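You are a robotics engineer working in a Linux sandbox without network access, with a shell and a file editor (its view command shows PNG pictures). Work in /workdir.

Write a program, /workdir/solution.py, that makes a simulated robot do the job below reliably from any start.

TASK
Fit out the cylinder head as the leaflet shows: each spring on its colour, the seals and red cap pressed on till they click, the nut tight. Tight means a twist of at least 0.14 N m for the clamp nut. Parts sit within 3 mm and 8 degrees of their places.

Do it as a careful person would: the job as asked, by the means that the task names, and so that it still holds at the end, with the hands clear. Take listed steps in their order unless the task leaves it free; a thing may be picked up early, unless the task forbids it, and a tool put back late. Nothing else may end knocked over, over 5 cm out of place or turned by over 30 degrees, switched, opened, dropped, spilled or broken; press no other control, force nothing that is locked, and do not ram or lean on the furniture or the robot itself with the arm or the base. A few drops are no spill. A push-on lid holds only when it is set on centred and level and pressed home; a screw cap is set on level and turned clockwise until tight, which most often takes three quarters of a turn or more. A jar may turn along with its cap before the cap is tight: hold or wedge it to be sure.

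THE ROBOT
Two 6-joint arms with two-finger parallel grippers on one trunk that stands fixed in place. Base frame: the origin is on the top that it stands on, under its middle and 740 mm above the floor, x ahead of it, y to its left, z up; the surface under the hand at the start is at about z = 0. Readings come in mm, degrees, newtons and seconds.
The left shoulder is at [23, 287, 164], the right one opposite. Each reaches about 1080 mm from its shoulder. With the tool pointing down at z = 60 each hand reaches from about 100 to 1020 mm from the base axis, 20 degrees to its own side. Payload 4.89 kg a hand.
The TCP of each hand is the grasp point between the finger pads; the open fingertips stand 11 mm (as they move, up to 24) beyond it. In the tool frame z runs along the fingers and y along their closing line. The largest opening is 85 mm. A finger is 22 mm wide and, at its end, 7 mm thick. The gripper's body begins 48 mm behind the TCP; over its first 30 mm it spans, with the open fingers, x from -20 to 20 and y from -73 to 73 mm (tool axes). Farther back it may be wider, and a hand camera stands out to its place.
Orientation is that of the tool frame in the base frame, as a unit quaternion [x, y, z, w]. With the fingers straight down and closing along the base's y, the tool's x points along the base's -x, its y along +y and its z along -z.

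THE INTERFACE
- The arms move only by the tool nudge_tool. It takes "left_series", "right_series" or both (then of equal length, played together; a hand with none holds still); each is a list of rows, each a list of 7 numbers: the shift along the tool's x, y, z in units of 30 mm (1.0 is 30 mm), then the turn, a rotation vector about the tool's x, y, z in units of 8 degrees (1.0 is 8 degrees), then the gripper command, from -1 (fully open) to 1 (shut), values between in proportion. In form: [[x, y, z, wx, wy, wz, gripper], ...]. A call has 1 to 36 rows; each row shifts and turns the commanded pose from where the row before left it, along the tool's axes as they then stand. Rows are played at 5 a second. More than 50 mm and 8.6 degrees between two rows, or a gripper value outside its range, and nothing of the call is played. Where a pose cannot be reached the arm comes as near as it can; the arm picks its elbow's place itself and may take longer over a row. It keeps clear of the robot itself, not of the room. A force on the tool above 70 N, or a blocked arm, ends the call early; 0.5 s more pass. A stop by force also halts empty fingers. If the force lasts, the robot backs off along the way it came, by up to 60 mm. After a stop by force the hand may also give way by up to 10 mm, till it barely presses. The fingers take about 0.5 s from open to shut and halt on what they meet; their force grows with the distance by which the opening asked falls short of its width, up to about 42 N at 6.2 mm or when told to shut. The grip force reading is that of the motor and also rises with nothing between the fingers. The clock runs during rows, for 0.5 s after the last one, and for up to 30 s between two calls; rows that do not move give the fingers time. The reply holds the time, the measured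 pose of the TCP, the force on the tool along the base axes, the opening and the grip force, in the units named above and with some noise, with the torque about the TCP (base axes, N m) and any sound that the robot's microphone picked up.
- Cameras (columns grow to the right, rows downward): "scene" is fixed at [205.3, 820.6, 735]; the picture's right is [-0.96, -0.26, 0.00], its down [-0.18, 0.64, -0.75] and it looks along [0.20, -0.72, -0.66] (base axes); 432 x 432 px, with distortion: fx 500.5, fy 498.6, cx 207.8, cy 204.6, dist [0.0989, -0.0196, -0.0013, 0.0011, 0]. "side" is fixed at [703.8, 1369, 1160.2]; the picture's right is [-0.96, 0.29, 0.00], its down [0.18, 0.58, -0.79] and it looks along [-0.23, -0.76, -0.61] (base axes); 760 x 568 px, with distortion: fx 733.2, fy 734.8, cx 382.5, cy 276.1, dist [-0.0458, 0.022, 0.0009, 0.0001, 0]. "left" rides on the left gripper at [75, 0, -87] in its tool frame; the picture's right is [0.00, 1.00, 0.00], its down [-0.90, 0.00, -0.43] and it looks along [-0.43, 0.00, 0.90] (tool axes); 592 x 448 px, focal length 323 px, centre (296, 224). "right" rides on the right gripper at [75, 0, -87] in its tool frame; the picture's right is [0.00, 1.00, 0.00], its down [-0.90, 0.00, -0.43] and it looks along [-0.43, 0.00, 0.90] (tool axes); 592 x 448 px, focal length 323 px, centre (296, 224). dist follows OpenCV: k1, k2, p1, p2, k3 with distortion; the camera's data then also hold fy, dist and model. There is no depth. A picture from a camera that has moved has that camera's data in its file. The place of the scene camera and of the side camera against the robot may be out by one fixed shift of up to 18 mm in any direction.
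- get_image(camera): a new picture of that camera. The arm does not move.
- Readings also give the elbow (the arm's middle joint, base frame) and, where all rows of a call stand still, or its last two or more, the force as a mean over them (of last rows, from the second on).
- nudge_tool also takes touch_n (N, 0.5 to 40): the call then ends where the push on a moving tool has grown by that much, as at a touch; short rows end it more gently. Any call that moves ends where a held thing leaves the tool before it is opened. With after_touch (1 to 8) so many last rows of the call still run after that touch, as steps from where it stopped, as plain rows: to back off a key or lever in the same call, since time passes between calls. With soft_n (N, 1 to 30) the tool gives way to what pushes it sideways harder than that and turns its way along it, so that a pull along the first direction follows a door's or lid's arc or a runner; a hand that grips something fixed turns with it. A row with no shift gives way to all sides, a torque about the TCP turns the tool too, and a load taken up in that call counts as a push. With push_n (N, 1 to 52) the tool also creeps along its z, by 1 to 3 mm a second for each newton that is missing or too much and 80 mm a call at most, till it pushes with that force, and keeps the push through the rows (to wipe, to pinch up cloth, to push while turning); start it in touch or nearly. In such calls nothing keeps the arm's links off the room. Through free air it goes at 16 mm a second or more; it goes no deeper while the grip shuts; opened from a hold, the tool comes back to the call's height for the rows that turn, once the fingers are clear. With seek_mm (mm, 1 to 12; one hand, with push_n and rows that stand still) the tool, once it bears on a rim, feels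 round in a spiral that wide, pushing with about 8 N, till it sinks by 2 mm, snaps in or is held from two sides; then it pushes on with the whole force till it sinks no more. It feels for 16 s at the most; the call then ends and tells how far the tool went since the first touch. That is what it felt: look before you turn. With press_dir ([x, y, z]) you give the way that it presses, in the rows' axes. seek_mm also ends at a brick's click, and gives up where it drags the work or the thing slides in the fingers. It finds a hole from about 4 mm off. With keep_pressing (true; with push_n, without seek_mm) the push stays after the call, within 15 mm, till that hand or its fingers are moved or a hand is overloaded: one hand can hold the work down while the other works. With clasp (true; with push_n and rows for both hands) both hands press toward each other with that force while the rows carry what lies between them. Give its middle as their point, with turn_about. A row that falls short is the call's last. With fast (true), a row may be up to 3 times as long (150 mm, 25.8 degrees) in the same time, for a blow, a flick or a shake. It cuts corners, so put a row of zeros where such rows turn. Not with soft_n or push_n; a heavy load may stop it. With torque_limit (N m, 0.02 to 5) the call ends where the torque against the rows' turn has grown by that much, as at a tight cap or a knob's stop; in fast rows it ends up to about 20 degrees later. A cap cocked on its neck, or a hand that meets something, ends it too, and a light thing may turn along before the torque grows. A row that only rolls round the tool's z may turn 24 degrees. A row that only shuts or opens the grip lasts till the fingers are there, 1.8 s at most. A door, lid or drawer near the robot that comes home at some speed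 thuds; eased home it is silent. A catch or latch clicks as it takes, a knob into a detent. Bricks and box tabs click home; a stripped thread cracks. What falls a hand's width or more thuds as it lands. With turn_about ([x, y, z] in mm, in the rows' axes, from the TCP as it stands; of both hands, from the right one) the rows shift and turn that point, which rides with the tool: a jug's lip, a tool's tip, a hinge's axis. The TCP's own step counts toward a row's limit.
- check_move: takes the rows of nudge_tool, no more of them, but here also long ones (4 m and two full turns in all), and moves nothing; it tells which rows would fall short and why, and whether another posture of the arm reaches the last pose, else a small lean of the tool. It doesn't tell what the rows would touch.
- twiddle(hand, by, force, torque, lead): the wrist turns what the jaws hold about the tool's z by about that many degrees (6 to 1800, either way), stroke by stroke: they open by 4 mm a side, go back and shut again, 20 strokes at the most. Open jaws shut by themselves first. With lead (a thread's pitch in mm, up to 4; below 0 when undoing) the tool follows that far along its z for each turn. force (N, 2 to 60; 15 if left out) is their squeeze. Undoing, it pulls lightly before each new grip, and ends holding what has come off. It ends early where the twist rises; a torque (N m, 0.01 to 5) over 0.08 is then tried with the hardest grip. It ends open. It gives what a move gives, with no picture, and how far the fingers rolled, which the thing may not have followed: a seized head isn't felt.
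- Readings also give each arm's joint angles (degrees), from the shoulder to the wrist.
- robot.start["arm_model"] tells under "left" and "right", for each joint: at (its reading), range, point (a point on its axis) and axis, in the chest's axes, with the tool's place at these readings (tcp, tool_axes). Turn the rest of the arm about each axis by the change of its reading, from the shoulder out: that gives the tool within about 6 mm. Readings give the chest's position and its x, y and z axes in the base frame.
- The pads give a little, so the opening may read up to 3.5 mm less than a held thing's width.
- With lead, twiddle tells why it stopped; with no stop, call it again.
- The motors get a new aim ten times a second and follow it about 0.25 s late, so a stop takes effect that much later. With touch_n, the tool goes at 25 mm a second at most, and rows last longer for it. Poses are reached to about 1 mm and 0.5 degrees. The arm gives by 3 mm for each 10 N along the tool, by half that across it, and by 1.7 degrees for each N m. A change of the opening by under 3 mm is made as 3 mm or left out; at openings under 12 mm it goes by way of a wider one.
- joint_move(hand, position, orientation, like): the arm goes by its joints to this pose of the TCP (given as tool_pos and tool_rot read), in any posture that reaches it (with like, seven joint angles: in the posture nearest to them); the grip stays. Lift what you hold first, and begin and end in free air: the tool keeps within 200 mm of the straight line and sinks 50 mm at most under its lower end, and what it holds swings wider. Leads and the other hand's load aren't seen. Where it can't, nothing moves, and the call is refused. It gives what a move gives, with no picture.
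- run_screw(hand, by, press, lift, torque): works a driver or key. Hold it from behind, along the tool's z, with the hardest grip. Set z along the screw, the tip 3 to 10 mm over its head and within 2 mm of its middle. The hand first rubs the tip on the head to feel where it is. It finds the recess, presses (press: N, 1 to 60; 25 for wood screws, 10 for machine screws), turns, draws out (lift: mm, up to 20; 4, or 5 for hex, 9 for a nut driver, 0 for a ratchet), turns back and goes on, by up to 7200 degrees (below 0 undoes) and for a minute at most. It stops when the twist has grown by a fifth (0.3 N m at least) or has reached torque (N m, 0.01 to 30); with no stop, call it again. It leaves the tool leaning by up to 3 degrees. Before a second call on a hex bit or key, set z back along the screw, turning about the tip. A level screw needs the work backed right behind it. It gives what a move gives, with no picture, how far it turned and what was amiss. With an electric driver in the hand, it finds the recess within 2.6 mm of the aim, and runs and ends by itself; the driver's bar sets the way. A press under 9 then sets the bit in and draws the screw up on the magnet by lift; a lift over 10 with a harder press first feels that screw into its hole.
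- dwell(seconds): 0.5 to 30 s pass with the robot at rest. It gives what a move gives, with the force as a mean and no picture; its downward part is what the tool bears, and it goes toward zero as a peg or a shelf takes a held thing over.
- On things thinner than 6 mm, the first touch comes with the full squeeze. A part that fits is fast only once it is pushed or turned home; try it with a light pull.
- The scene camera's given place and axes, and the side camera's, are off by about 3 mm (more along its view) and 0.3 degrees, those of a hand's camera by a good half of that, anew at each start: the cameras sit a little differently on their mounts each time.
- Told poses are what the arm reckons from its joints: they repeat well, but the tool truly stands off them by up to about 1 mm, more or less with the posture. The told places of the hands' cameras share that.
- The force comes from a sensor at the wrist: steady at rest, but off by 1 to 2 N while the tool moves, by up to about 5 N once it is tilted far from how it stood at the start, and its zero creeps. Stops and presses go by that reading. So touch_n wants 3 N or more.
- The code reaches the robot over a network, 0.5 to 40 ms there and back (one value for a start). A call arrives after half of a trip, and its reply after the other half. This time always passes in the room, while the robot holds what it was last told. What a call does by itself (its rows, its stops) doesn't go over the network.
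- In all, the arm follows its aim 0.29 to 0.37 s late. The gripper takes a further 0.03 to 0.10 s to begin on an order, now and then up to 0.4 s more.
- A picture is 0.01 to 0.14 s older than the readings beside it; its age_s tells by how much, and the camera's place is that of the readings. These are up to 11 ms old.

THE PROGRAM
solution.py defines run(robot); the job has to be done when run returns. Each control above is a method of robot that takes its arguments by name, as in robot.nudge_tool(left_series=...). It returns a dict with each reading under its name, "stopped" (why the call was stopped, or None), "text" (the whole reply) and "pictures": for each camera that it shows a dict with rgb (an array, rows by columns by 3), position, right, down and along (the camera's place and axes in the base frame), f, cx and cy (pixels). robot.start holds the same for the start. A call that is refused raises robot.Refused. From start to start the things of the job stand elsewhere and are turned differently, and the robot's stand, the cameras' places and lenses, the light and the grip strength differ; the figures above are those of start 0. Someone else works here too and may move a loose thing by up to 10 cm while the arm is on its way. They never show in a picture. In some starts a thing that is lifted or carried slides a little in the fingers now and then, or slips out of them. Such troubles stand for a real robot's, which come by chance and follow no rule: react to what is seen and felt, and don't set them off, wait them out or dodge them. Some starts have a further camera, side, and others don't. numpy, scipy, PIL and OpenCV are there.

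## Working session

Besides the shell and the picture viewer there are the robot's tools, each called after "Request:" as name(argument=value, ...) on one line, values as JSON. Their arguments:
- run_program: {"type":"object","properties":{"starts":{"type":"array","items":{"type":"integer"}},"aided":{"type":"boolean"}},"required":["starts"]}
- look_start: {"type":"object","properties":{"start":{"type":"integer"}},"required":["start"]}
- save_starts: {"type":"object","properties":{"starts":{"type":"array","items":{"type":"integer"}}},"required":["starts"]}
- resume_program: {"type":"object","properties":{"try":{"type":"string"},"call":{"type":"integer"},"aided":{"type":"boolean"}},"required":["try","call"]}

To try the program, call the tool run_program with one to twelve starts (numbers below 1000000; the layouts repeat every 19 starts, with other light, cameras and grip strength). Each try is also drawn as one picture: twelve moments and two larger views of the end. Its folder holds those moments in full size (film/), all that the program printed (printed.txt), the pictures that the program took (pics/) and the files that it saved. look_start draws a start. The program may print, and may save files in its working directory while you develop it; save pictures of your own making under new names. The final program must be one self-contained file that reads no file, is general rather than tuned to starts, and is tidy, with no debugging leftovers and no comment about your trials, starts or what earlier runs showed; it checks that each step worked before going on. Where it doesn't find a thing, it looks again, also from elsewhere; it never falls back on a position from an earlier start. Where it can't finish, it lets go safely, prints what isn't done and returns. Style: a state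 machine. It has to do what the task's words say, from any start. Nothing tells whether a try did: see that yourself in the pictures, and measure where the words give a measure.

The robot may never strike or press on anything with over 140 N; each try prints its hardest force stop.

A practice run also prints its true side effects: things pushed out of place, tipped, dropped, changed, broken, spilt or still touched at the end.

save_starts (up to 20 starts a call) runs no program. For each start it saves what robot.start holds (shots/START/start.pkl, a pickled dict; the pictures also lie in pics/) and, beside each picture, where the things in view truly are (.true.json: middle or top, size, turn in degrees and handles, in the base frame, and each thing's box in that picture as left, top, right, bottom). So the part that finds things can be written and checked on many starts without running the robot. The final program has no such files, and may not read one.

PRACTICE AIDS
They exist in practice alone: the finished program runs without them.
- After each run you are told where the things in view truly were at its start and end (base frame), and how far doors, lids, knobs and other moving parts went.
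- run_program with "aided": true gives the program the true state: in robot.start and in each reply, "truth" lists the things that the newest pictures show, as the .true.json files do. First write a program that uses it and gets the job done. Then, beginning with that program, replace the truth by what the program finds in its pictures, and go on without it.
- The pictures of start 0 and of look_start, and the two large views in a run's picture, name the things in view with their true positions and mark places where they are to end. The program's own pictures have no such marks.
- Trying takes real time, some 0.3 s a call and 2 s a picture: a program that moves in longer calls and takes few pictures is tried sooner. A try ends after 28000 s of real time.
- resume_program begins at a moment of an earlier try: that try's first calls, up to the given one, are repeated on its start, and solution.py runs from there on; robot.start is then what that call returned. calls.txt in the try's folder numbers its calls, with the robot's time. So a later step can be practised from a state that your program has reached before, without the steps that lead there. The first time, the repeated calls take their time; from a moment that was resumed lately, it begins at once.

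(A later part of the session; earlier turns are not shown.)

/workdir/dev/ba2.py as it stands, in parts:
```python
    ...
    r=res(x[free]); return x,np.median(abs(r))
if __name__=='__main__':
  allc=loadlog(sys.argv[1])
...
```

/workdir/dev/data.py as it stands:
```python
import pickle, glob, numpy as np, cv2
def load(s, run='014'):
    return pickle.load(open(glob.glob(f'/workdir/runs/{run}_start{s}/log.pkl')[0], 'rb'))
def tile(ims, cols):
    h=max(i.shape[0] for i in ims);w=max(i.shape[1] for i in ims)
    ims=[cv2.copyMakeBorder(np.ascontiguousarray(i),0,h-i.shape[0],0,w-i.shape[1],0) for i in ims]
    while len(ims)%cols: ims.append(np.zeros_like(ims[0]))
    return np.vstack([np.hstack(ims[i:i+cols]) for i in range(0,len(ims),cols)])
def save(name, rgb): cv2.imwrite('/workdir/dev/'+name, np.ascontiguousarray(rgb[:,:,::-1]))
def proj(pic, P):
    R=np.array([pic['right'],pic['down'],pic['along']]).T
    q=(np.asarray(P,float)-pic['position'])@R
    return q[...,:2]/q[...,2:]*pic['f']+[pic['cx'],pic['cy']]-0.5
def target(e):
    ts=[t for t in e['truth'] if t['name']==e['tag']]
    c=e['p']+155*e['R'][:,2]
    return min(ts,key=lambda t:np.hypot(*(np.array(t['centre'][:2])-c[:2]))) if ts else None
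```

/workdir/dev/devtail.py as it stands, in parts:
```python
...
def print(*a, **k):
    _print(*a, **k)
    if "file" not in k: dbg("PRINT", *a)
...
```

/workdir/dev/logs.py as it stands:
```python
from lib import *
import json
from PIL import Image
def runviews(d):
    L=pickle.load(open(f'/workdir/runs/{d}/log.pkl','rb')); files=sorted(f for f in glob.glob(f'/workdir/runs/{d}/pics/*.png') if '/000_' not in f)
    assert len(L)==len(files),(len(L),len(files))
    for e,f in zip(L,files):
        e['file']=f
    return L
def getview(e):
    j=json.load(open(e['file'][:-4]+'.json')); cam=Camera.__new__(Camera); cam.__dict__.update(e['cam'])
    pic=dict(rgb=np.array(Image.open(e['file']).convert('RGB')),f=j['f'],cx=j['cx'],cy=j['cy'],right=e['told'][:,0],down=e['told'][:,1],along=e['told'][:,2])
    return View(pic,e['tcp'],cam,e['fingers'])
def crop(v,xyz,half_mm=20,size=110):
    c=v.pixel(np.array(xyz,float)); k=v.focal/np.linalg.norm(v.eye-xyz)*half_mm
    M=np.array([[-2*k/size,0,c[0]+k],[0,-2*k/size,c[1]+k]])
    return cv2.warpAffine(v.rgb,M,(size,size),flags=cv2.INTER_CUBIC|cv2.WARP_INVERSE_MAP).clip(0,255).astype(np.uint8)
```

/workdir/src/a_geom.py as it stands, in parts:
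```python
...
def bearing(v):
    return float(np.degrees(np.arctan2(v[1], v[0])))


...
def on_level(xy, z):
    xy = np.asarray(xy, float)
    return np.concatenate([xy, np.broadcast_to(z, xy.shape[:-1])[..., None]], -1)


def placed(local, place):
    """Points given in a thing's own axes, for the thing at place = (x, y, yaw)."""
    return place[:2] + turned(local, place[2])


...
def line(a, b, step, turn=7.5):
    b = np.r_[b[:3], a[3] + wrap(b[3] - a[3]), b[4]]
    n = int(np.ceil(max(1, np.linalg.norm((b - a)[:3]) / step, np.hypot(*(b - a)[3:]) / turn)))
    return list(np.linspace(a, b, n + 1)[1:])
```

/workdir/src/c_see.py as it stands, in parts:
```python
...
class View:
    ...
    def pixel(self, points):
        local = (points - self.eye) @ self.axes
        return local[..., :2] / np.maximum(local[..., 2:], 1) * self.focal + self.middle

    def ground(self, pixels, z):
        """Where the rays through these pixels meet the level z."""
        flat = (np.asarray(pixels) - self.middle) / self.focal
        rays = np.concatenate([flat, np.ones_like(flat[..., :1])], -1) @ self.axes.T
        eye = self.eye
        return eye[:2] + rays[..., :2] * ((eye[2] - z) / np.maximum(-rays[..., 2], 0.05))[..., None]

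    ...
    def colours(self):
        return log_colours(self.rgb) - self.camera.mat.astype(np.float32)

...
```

Request:
run_program(starts=[0,3,4,6,8,10,12,13], aided=true)

```text
start 0: the program ran to its end; ended at 678 s after 440 calls; force stops 0; side effects: none; picture: runs/024_start0/film.png
truly, at the start (base frame, mm): inlet spring middle [229.0, -37.0, 22.0], turned -68.0 degrees; valve retainer middle [476.0, 170.0, 6.0], turned -164.0 degrees; inlet spring middle [445.0, 452.0, 22.0], turned -93.0 degrees; valve retainer middle [199.0, 127.0, 6.0], turned 91.0 degrees; exhaust spring middle [244.0, 260.0, 22.0], turned 145.0 degrees; valve retainer middle [223.0, 75.0, 6.0], turned 156.0 degrees; exhaust spring middle [277.0, 405.0, 22.0], turned -110.0 degrees; valve retainer middle [366.0, 279.0, 6.0], turned 25.0 degrees; pencil injector middle [450.0, -190.0, 76.0], turned -90.0 degrees; injector clamp middle [305.0, -195.0, 5.0], turned -149.0 degrees; stem seal middle [488.0, -276.0, 8.0], turned -37.0 degrees; stem seal middle [157.0, -75.0, 8.0], turned 38.0 degrees; stem seal middle [226.0, -400.0, 8.0], turned 121.0 degrees; stem seal middle [404.0, -392.0, 8.0], turned -156.0 degrees; clamp nut middle [543.0, -127.0, 7.0], turned 173.0 degrees; injector cap middle [467.0, -120.0, 9.0], turned 103.0 degrees
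truly, at the end (base frame, mm): inlet spring middle [181.0, 56.0, 16.0], turned -5.0 degrees; valve retainer middle [445.0, 176.0, 6.0], turned -103.0 degrees; inlet spring middle [445.0, 452.0, 22.0], turned -93.0 degrees; valve retainer middle [199.0, 127.0, 6.0], turned 91.0 degrees; exhaust spring middle [317.0, 527.0, 16.0], turned 94.0 degrees; valve retainer middle [266.0, 168.0, 6.0], turned -40.0 degrees; exhaust spring middle [277.0, 405.0, 22.0], turned -110.0 degrees; valve retainer middle [366.0, 279.0, 6.0], turned 25.0 degrees; pencil injector middle [531.0, -355.0, 12.0], turned -73.0 degrees; injector clamp middle [268.0, -162.0, 5.0], turned -141.0 degrees; stem seal middle [171.0, -96.0, 8.0], turned 62.0 degrees; stem seal middle [226.0, -400.0, 8.0], turned 121.0 degrees; stem seal middle [390.0, -308.0, 8.0], turned -178.0 degrees; clamp nut middle [543.0, -76.0, 10.0], turned -6.0 degrees; injector cap middle [552.0, -274.0, 9.0], turned 133.0 degrees; parts carton middle [720.0, -660.0, 35.0], turned -85.0 degrees

start 3: the program ran to its end; ended at 591 s after 400 calls; force stops 0; side effects: none; picture: runs/024_start3/film.png
truly, at the start (base frame, mm): inlet spring middle [423.0, 134.0, 22.0], turned 144.0 degrees; valve retainer middle [558.0, -94.0, 6.0], turned 141.0 degrees; inlet spring middle [178.0, 1.0, 22.0], turned 134.0 degrees; valve retainer middle [417.0, 389.0, 6.0], turned -69.0 degrees; exhaust spring middle [532.0, 284.0, 22.0], turned 168.0 degrees; valve retainer middle [236.0, 362.0, 6.0], turned -87.0 degrees; exhaust spring middle [192.0, 193.0, 22.0], turned -177.0 degrees; valve retainer middle [490.0, 187.0, 6.0], turned 22.0 degrees; pencil injector middle [450.0, -190.0, 76.0], turned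 -90.0 degrees; injector clamp middle [234.0, -372.0, 5.0], turned 51.0 degrees; stem seal middle [237.0, -110.0, 8.0], turned -96.0 degrees; stem seal middle [279.0, -143.0, 8.0], turned 97.0 degrees; stem seal middle [548.0, 29.0, 8.0], turned -2.0 degrees; stem seal middle [482.0, -58.0, 8.0], turned -163.0 degrees; clamp nut middle [402.0, -270.0, 7.0], turned -4.0 degrees; injector cap middle [501.0, -102.0, 9.0], turned -1.0 degrees
truly, at the end (base frame, mm):

start 4: the program ran to its end; ended at 468 s after 446 calls; force stops 0; side effects: none; picture: runs/024_start4/film.png
truly, at the start (base frame, mm): inlet spring middle [281.0, 176.0, 22.0], turned 134.0 degrees; valve retainer middle [505.0, -51.0, 6.0], turned 48.0 degrees; inlet spring middle [497.0, 169.0, 22.0], turned 140.0 degrees; valve retainer middle [467.0, 30.0, 6.0], turned 169.0 degrees; exhaust spring middle [358.0, 286.0, 22.0], turned -71.0 degrees; valve retainer middle [394.0, 128.0, 6.0], turned -152.0 degrees; exhaust spring middle [529.0, 345.0, 22.0], turned 77.0 degrees; valve retainer middle [285.0, 241.0, 6.0], turned 52.0 degrees; pencil injector middle [450.0, -290.0, 76.0], turned -90.0 degrees; injector clamp middle [162.0, -57.0, 5.0], turned -73.0 degrees; stem seal middle [402.0, -232.0, 8.0], turned -105.0 degrees; stem seal middle [328.0, -398.0, 8.0], turned -135.0 degrees; stem seal middle [190.0, -261.0, 8.0], turned 96.0 degrees; stem seal middle [563.0, -311.0, 8.0], turned 20.0 degrees; clamp nut middle [507.0, -262.0, 7.0], turned 165.0 degrees; injector cap middle [137.0, -186.0, 9.0], turned 56.0 degrees
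truly, at the end (base frame, mm): inlet spring middle [281.0, 176.0, 22.0], turned 134.0 degrees; valve retainer middle [505.0, -51.0, 6.0], turned 48.0 degrees; inlet spring middle [497.0, 169.0, 22.0], turned 140.0 degrees; valve retainer middle [467.0, 30.0, 6.0], turned 169.0 degrees; exhaust spring middle [358.0, 286.0, 22.0], turned -71.0 degrees; valve retainer middle [394.0, 128.0, 6.0], turned -152.0 degrees; exhaust spring middle [529.0, 345.0, 22.0], turned 77.0 degrees; valve retainer middle [285.0, 241.0, 6.0], turned 52.0 degrees; pencil injector middle [442.0, -439.0, 12.0], turned 124.0 degrees; injector clamp middle [175.0, -74.0, 5.0], turned -38.0 degrees; stem seal middle [472.0, -387.0, 8.0], turned 145.0 degrees; stem seal middle [325.0, -373.0, 8.0], turned -108.0 degrees; stem seal middle [190.0, -261.0, 8.0], turned 96.0 degrees; stem seal middle [607.0, -364.0, 8.0], turned -79.0 degrees; clamp nut middle [561.0, -246.0, 9.0], turned 104.0 degrees; injector cap middle [107.0, 35.0, 9.0], turned 124.0 degrees

start 6: the program ran to its end; ended at 591 s after 400 calls; force stops 0; side effects: none; picture: runs/024_start6/film.png
truly, at the start (base frame, mm): inlet spring middle [522.0, 37.0, 22.0], turned 14.0 degrees; valve retainer middle [311.0, 228.0, 6.0], turned 178.0 degrees; inlet spring middle [352.0, 63.0, 22.0], turned -118.0 degrees; valve retainer middle [484.0, 126.0, 6.0], turned -116.0 degrees; exhaust spring middle [486.0, 226.0, 22.0], turned -68.0 degrees; valve retainer middle [403.0, 154.0, 6.0], turned 27.0 degrees; exhaust spring middle [417.0, 39.0, 22.0], turned -78.0 degrees; valve retainer middle [244.0, 177.0, 6.0], turned 141.0 degrees; pencil injector middle [450.0, -290.0, 76.0], turned -90.0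 degrees; injector clamp middle [272.0, -311.0, 5.0], turned 68.0 degrees; stem seal middle [256.0, -427.0, 8.0], turned 134.0 degrees; stem seal middle [311.0, -244.0, 8.0], turned -147.0 degrees; stem seal middle [517.0, -18.0, 8.0], turned -42.0 degrees; stem seal middle [376.0, -347.0, 8.0], turned -47.0 degrees; clamp nut middle [476.0, -231.0, 7.0], turned 104.0 degrees; injector cap middle [408.0, -265.0, 9.0], turned 34.0 degrees
truly, at the end (base frame, mm): inlet spring middle [215.0, 104.0, 16.0], turned 123.0 degrees; valve retainer middle [311.0, 228.0, 6.0], turned 178.0 degrees; inlet spring middle [352.0, 63.0, 22.0], turned -118.0 degrees; valve retainer middle [419.0, 346.0, 6.0], turned -83.0 degrees; exhaust spring middle [583.0, 350.0, 16.0], turned -90.0 degrees; valve retainer middle [358.0, 273.0, 6.0], turned 27.0 degrees; exhaust spring middle [417.0, 39.0, 22.0], turned -78.0 degrees; valve retainer middle [244.0, 177.0, 6.0], turned 141.0 degrees; pencil injector middle [638.0, -370.0, 12.0], turned -127.0 degrees; injector clamp middle [432.0, -434.0, 5.0], turned 53.0 degrees; stem seal middle [256.0, -427.0, 8.0], turned 134.0 degrees; stem seal middle [491.0, -330.0, 8.0], turned -19.0 degrees; stem seal middle [344.0, -400.0, 8.0], turned 156.0 degrees; clamp nut middle [530.0, -250.0, 7.0], turned -49.0 degrees; injector cap middle [408.0, -265.0, 9.0], turned 34.0 degrees; parts carton middle [720.0, -760.0, 35.0], turned -85.0 degrees

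start 8: the program ran to its end; ended at 616 s after 404 calls; force stops 0; side effects: none; picture: runs/024_start8/film.png
truly, at the start (base frame, mm): inlet spring middle [305.0, 416.0, 22.0], turned 169.0 degrees; valve retainer middle [185.0, -121.0, 6.0], turned 41.0 degrees; inlet spring middle [167.0, 222.0, 22.0], turned 70.0 degrees; valve retainer middle [462.0, 370.0, 6.0], turned 142.0 degrees; exhaust spring middle [403.0, 191.0, 22.0], turned -169.0 degrees; valve retainer middle [320.0, 177.0, 6.0], turned -165.0 degrees; exhaust spring middle [279.0, 270.0, 22.0], turned 175.0 degrees; valve retainer middle [387.0, 247.0, 6.0], turned 163.0 degrees; pencil injector middle [450.0, -140.0, 76.0], turned -90.0 degrees; injector clamp middle [546.0, -152.0, 5.0], turned -102.0 degrees; stem seal middle [442.0, -208.0, 8.0], turned -176.0 degrees; stem seal middle [315.0, -113.0, 8.0], turned 120.0 degrees; stem seal middle [358.0, -302.0, 8.0], turned 103.0 degrees; stem seal middle [227.0, -304.0, 8.0], turned -13.0 degrees; clamp nut middle [261.0, -173.0, 7.0], turned 90.0 degrees; injector cap middle [448.0, -375.0, 9.0], turned -175.0 degrees
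truly, at the end (base frame, mm):

start 10: the program ran to its end; ended at 550 s after 376 calls; force stops 0; side effects: none; picture: runs/024_start10/film.png
truly, at the start (base frame, mm): inlet spring middle [333.0, 68.0, 22.0], turned -15.0 degrees; valve retainer middle [394.0, 274.0, 6.0], turned -37.0 degrees; inlet spring middle [469.0, 35.0, 22.0], turned -170.0 degrees; valve retainer middle [342.0, 378.0, 6.0], turned 112.0 degrees; exhaust spring middle [324.0, 187.0, 22.0], turned 177.0 degrees; valve retainer middle [398.0, 31.0, 6.0], turned 66.0 degrees; exhaust spring middle [126.0, -48.0, 22.0], turned -41.0 degrees; valve retainer middle [211.0, 245.0, 6.0], turned 169.0 degrees; pencil injector middle [450.0, -290.0, 76.0], turned -90.0 degrees; injector clamp middle [286.0, -289.0, 5.0], turned 116.0 degrees; stem seal middle [402.0, -232.0, 8.0], turned -129.0 degrees; stem seal middle [391.0, -503.0, 8.0], turned 68.0 degrees; stem seal middle [168.0, -257.0, 8.0], turned 36.0 degrees; stem seal middle [445.0, -451.0, 8.0], turned 151.0 degrees; clamp nut middle [256.0, -160.0, 7.0], turned 43.0 degrees; injector cap middle [520.0, -332.0, 9.0], turned -13.0 degrees
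truly, at the end (base frame, mm):

start 12: the program ran to its end; ended at 593 s after 479 calls; force stops 0; side effects: none; picture: runs/024_start12/film.png
truly, at the start (base frame, mm): inlet spring middle [507.0, 145.0, 22.0], turned 30.0 degrees; valve retainer middle [280.0, 209.0, 6.0], turned -39.0 degrees; inlet spring middle [208.0, 202.0, 22.0], turned 7.0 degrees; valve retainer middle [159.0, 65.0, 6.0], turned 71.0 degrees; exhaust spring middle [404.0, 81.0, 22.0], turned 44.0 degrees; valve retainer middle [505.0, 8.0, 6.0], turned 115.0 degrees; exhaust spring middle [387.0, 421.0, 22.0], turned 132.0 degrees; valve retainer middle [243.0, 45.0, 6.0], turned 143.0 degrees; pencil injector middle [450.0, -290.0, 76.0], turned -90.0 degrees; injector clamp middle [522.0, -292.0, 5.0], turned 38.0 degrees; stem seal middle [324.0, -218.0, 8.0], turned -170.0 degrees; stem seal middle [322.0, -455.0, 8.0], turned -159.0 degrees; stem seal middle [254.0, -338.0, 8.0], turned -92.0 degrees; stem seal middle [314.0, -371.0, 8.0], turned -121.0 degrees; clamp nut middle [215.0, -178.0, 7.0], turned -143.0 degrees; injector cap middle [221.0, -237.0, 9.0], turned 75.0 degrees
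truly, at the end (base frame, mm): inlet spring middle [461.0, 235.0, 16.0], turned 164.0 degrees; valve retainer middle [280.0, 209.0, 6.0], turned -39.0 degrees; inlet spring middle [208.0, 202.0, 22.0], turned 7.0 degrees; valve retainer middle [159.0, 65.0, 6.0], turned 71.0 degrees; exhaust spring middle [434.0, 143.0, 16.0], turned -11.0 degrees; valve retainer middle [504.0, 71.0, 6.0], turned 116.0 degrees; exhaust spring middle [387.0, 421.0, 22.0], turned 132.0 degrees; valve retainer middle [233.0, 69.0, 6.0], turned 39.0 degrees; pencil injector middle [593.0, -378.0, 12.0], turned -97.0 degrees; injector clamp middle [529.0, -256.0, 5.0], turned 93.0 degrees; stem seal middle [255.0, -4.0, 8.0], turned -114.0 degrees; stem seal middle [416.0, -551.0, 8.0], turned 36.0 degrees; stem seal middle [254.0, -338.0, 8.0], turned -92.0 degrees; stem seal middle [314.0, -371.0, 8.0], turned -121.0 degrees; clamp nut middle [357.0, -412.0, 10.0], turned 98.0 degrees; injector cap middle [239.0, -262.0, 9.0], turned 122.0 degrees

start 13: the program ran to its end; ended at 599 s after 403 calls; force stops 0; side effects: none; picture: runs/024_start13/film.png
truly, at the start (base frame, mm): inlet spring middle [242.0, 179.0, 22.0], turned 105.0 degrees; valve retainer middle [66.0, 115.0, 6.0], turned 159.0 degrees; inlet spring middle [117.0, -26.0, 22.0], turned -86.0 degrees; valve retainer middle [334.0, 335.0, 6.0], turned 177.0 degrees; exhaust spring middle [421.0, 143.0, 22.0], turned -46.0 degrees; valve retainer middle [355.0, 189.0, 6.0], turned -72.0 degrees; exhaust spring middle [283.0, 262.0, 22.0], turned -8.0 degrees; valve retainer middle [462.0, 414.0, 6.0], turned -159.0 degrees; pencil injector middle [350.0, -190.0, 76.0], turned -90.0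 degrees; injector clamp middle [315.0, -310.0, 5.0], turned 174.0 degrees; stem seal middle [270.0, -407.0, 8.0], turned 86.0 degrees; stem seal middle [69.0, -120.0, 8.0], turned -179.0 degrees; stem seal middle [121.0, -108.0, 8.0], turned 17.0 degrees; stem seal middle [178.0, -310.0, 8.0], turned 108.0 degrees; clamp nut middle [192.0, -232.0, 7.0], turned -143.0 degrees; injector cap middle [415.0, -89.0, 9.0], turned -13.0 degrees
truly, at the end (base frame, mm):
```

```bash
cd /workdir; grep -h "ODD" runs/024_*/dbg.txt | cut -c1-20,200-400 | head -20; grep -h TRUE runs/024_*/dbg.txt | head -3; cd dev; cat > rests.py <<'E'
from logs import *
from data import tile, save
import os
def cases(pattern='02[24]_start*'):
    out={}
    for d in sorted(glob.glob('/workdir/runs/'+pattern)):
        for e in runviews(os.path.basename(d)):
            if 'tag' in e and e['tag'][0]:
                k,xy,tilt=e['tag']
                out.setdefault((k,os.path.basename(d),tuple(np.round(xy[:2])),round(tilt)),[]).append(e)
    return out
if __name__=='__main__':
    C=cases('024*'); import collections
    print(collections.Counter((k[0],k[3]) for k in C))
    rows=[]
    for k in sorted(C,key=lambda k:(k[0],k[3])):
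        if k[0] in sys.argv[1].split(',') and (len(sys.argv)<3 or int(sys.argv[2])<=k[3]<=int(sys.argv[3])):
            ims=[crop(getview(e),(*k[2],8),{'injector':90,'retainer':24,'clamp':50}.get(k[0],18),110) for e in C[k]][:6]
            ims+=[np.zeros_like(ims[0])]*(6-len(ims)); ims[0]=ims[0].copy(); cv2.putText(ims[0],f'{k[3]}',(2,12),0,0.4,(255,255,0)); rows+=ims
    save('v.png',tile(rows[:120],12))
E
python rests.py seal
```

```text
180 ODD Traceback (min() iterable argument is empty 
207 ODD Traceback (min() iterable argument is empty 
232 ODD Traceback (min() iterable argument is empty 
258 ODD Traceback (min() iterable argument is empty 
290 ODD hand.follow(tback(f"the {self.side} arm fell short of its goal") <run_path>.Setback: the left arm fell short of its goal 
292 ODD2 the left ar
324 ODD Traceback (min() iterable argument is empty 
351 ODD Traceback (min() iterable argument is empty 
372 ODD Traceback (min() iterable argument is empty 
103 ODD  recent callhe fingers did not close on the {part.kind.name}") <run_path>.Setback: the fingers did not close on the seal 
320 ODD an_route(selly["stopped"].split(";")[0]) <run_path>.Setback: stopped in row 10 (left hand): the held thing left the tool 
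209 ODD t recent calthe fingers did not close on the {part.kind.name}") <run_path>.Setback: the fingers did not close on the cap 
242 ODD Traceback (min() iterable argument is empty 
269 ODD Traceback (min() iterable argument is empty 
299 ODD Traceback (min() iterable argument is empty 
333 ODD Traceback (min() iterable argument is empty 
368 ODD Traceback (min() iterable argument is empty 
399 ODD Traceback (min() iterable argument is empty 
112 ODD  recent callhe fingers did not close on the {part.kind.name}") <run_path>.Setback: the fingers did not close on the seal 
237 ODD Traceback (min() iterable argument is empty 
80 TRUE {'name': 'stem seal', 'centre': [348.0, -415.0, 8.0], 'size': [17.0, 16.0, 15.0], 'yaw': 74.0, 'tilt': 102, 'foot_top_z': [-4.0, 20.0]}
114 TRUE {'name': 'stem seal', 'centre': [171.0, -96.0, 8.0], 'size': [17.0, 16.0, 15.0], 'yaw': 62.0, 'tilt': 180, 'foot_top_z': [0.0, 15.0]}
151 TRUE {'name': 'stem seal', 'centre': [390.0, -308.0, 8.0], 'size': [17.0, 16.0, 15.0], 'yaw': -178.0, 'tilt': 0, 'foot_top_z': [0.0, 15.0]}
Counter({('seal', 90): 11, ('seal', 0): 5, ('seal', 102): 4, ('clamp', 0): 4, ('injector', 87): 4, ('retainer', 180): 3, ('blue spring', 90): 3, ('yellow spring', 90): 3, ('seal', 180): 2, ('nut', 100): 2, ('cap', 90): 2, ('cap', 89): 2, ('nut', 98): 2, ('retainer', 0): 1, ('nut', 180): 1, ('nut', 93): 1, ('nut', 0): 1, ('cap', 88): 1})
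```

View /workdir/dev/v.png

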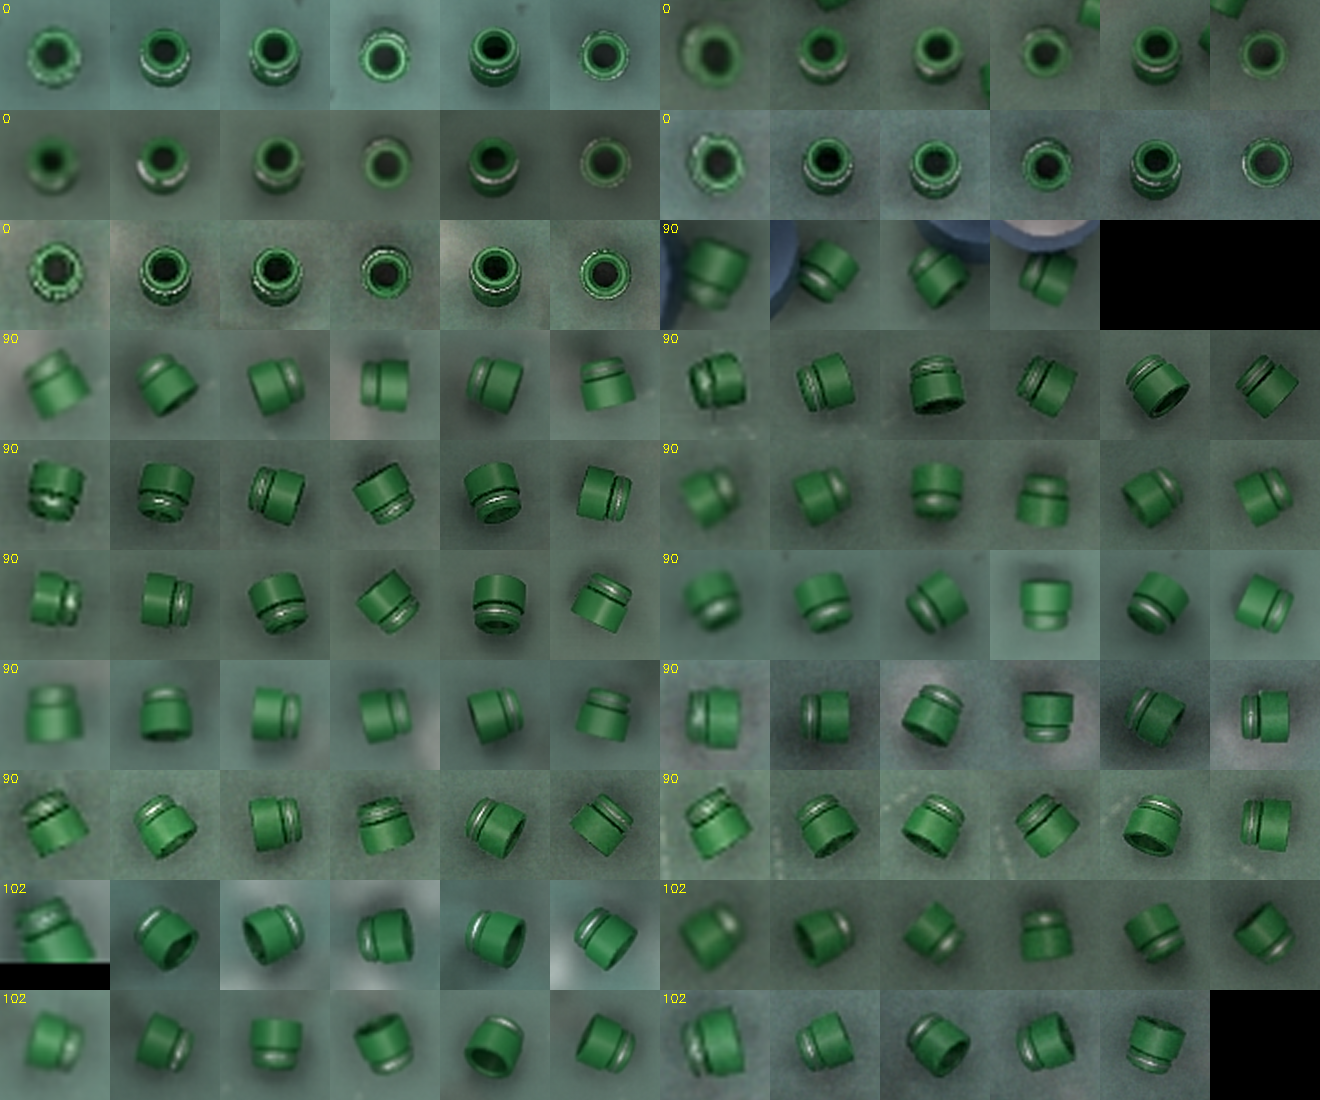

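```bash
cd /workdir/dev; python rests.py nut,cap,retainer,injector >/dev/null
```

```text
(no output)
```

View /workdir/dev/v.png

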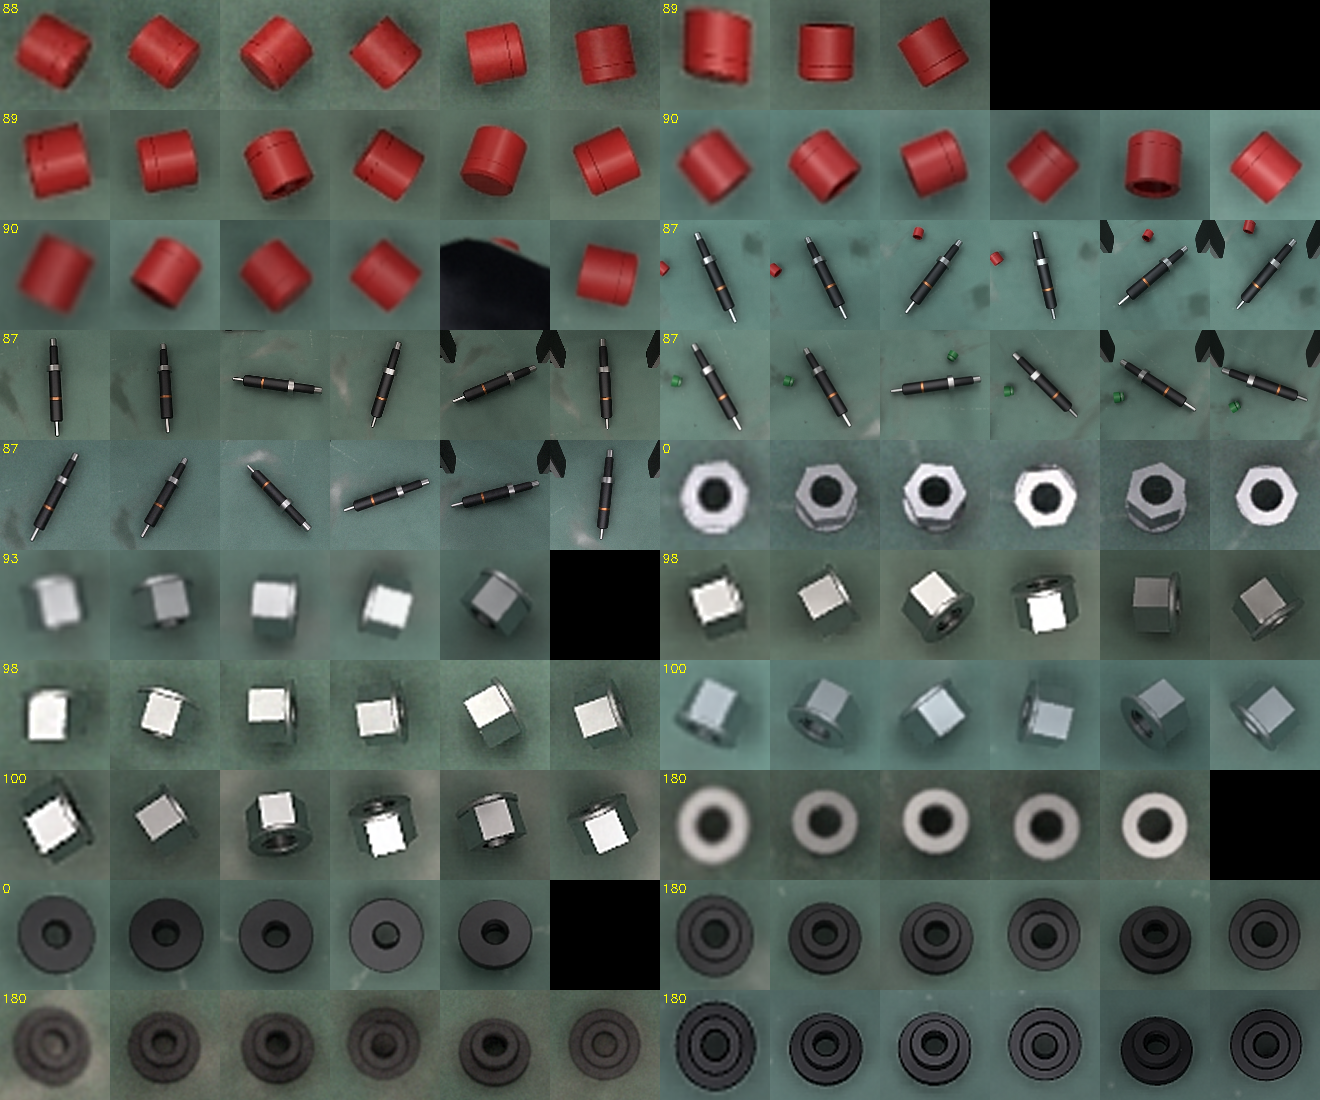

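```bash
cd /workdir/dev; cat > t1.py <<'E'
from rests import *
C=cases('024*')
def ortho(v,xy,z,yaw,hx,hy,k):
    g=np.stack(np.meshgrid(np.arange(-hx,hx,1/k),np.arange(-hy,hy,1/k)),-1)
    im=cv2.remap(v.rgb,v.pixel(on_level(placed(g,np.r_[xy,yaw]),z)).astype(np.float32),None,cv2.INTER_CUBIC).clip(0,255).astype(np.uint8).copy()
    for x in range(-hx,hx,5 if hx<40 else 10): cv2.line(im,((x+hx)*k,0),((x+hx)*k,6),(255,255,0))
    for y in range(-hy,hy,5): cv2.line(im,(0,(y+hy)*k),(6,(y+hy)*k),(255,255,0))
    return im
ims=[]
for k in C:
    if k[0]=='injector' and k[1] in('024_start0','024_start4'):
        v=getview(C[k][-1]); m=((v.colours[...,2]<-0.5)); P=v.ground(np.argwhere(m)[:,::-1],12); P=P[np.linalg.norm(P-k[2],axis=1)<45]
        yaw=bearing(np.linalg.eigh(np.cov(P.T))[1][:,1]); ims.append(ortho(v,k[2],12,yaw,80,20,8))
a=np.vstack(ims); ims=[]
for k in C:
    if (k[0],k[1],k[3]) in [('seal','024_start4',90),('seal','024_start12',90),('cap','024_start12',88),('cap','024_start0',89),('nut','024_start12',98),('nut','024_start0',100),('blue spring','024_start0',90),('blue spring','024_start12',90)] or k[0]=='cap':
        ims.append(ortho(getview(C[k][-1]),k[2],8 if 'spring' not in k[0] else 16,0,*((15,15,10) if 'spring' not in k[0] else (30,30,5))))
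b=tile(ims[:8],4)
save('v.png',np.vstack([a[:,:1280],np.pad(b,((0,0),(0,80),(0,0)))]))
E
python t1.py
```

```text
(no output)
```

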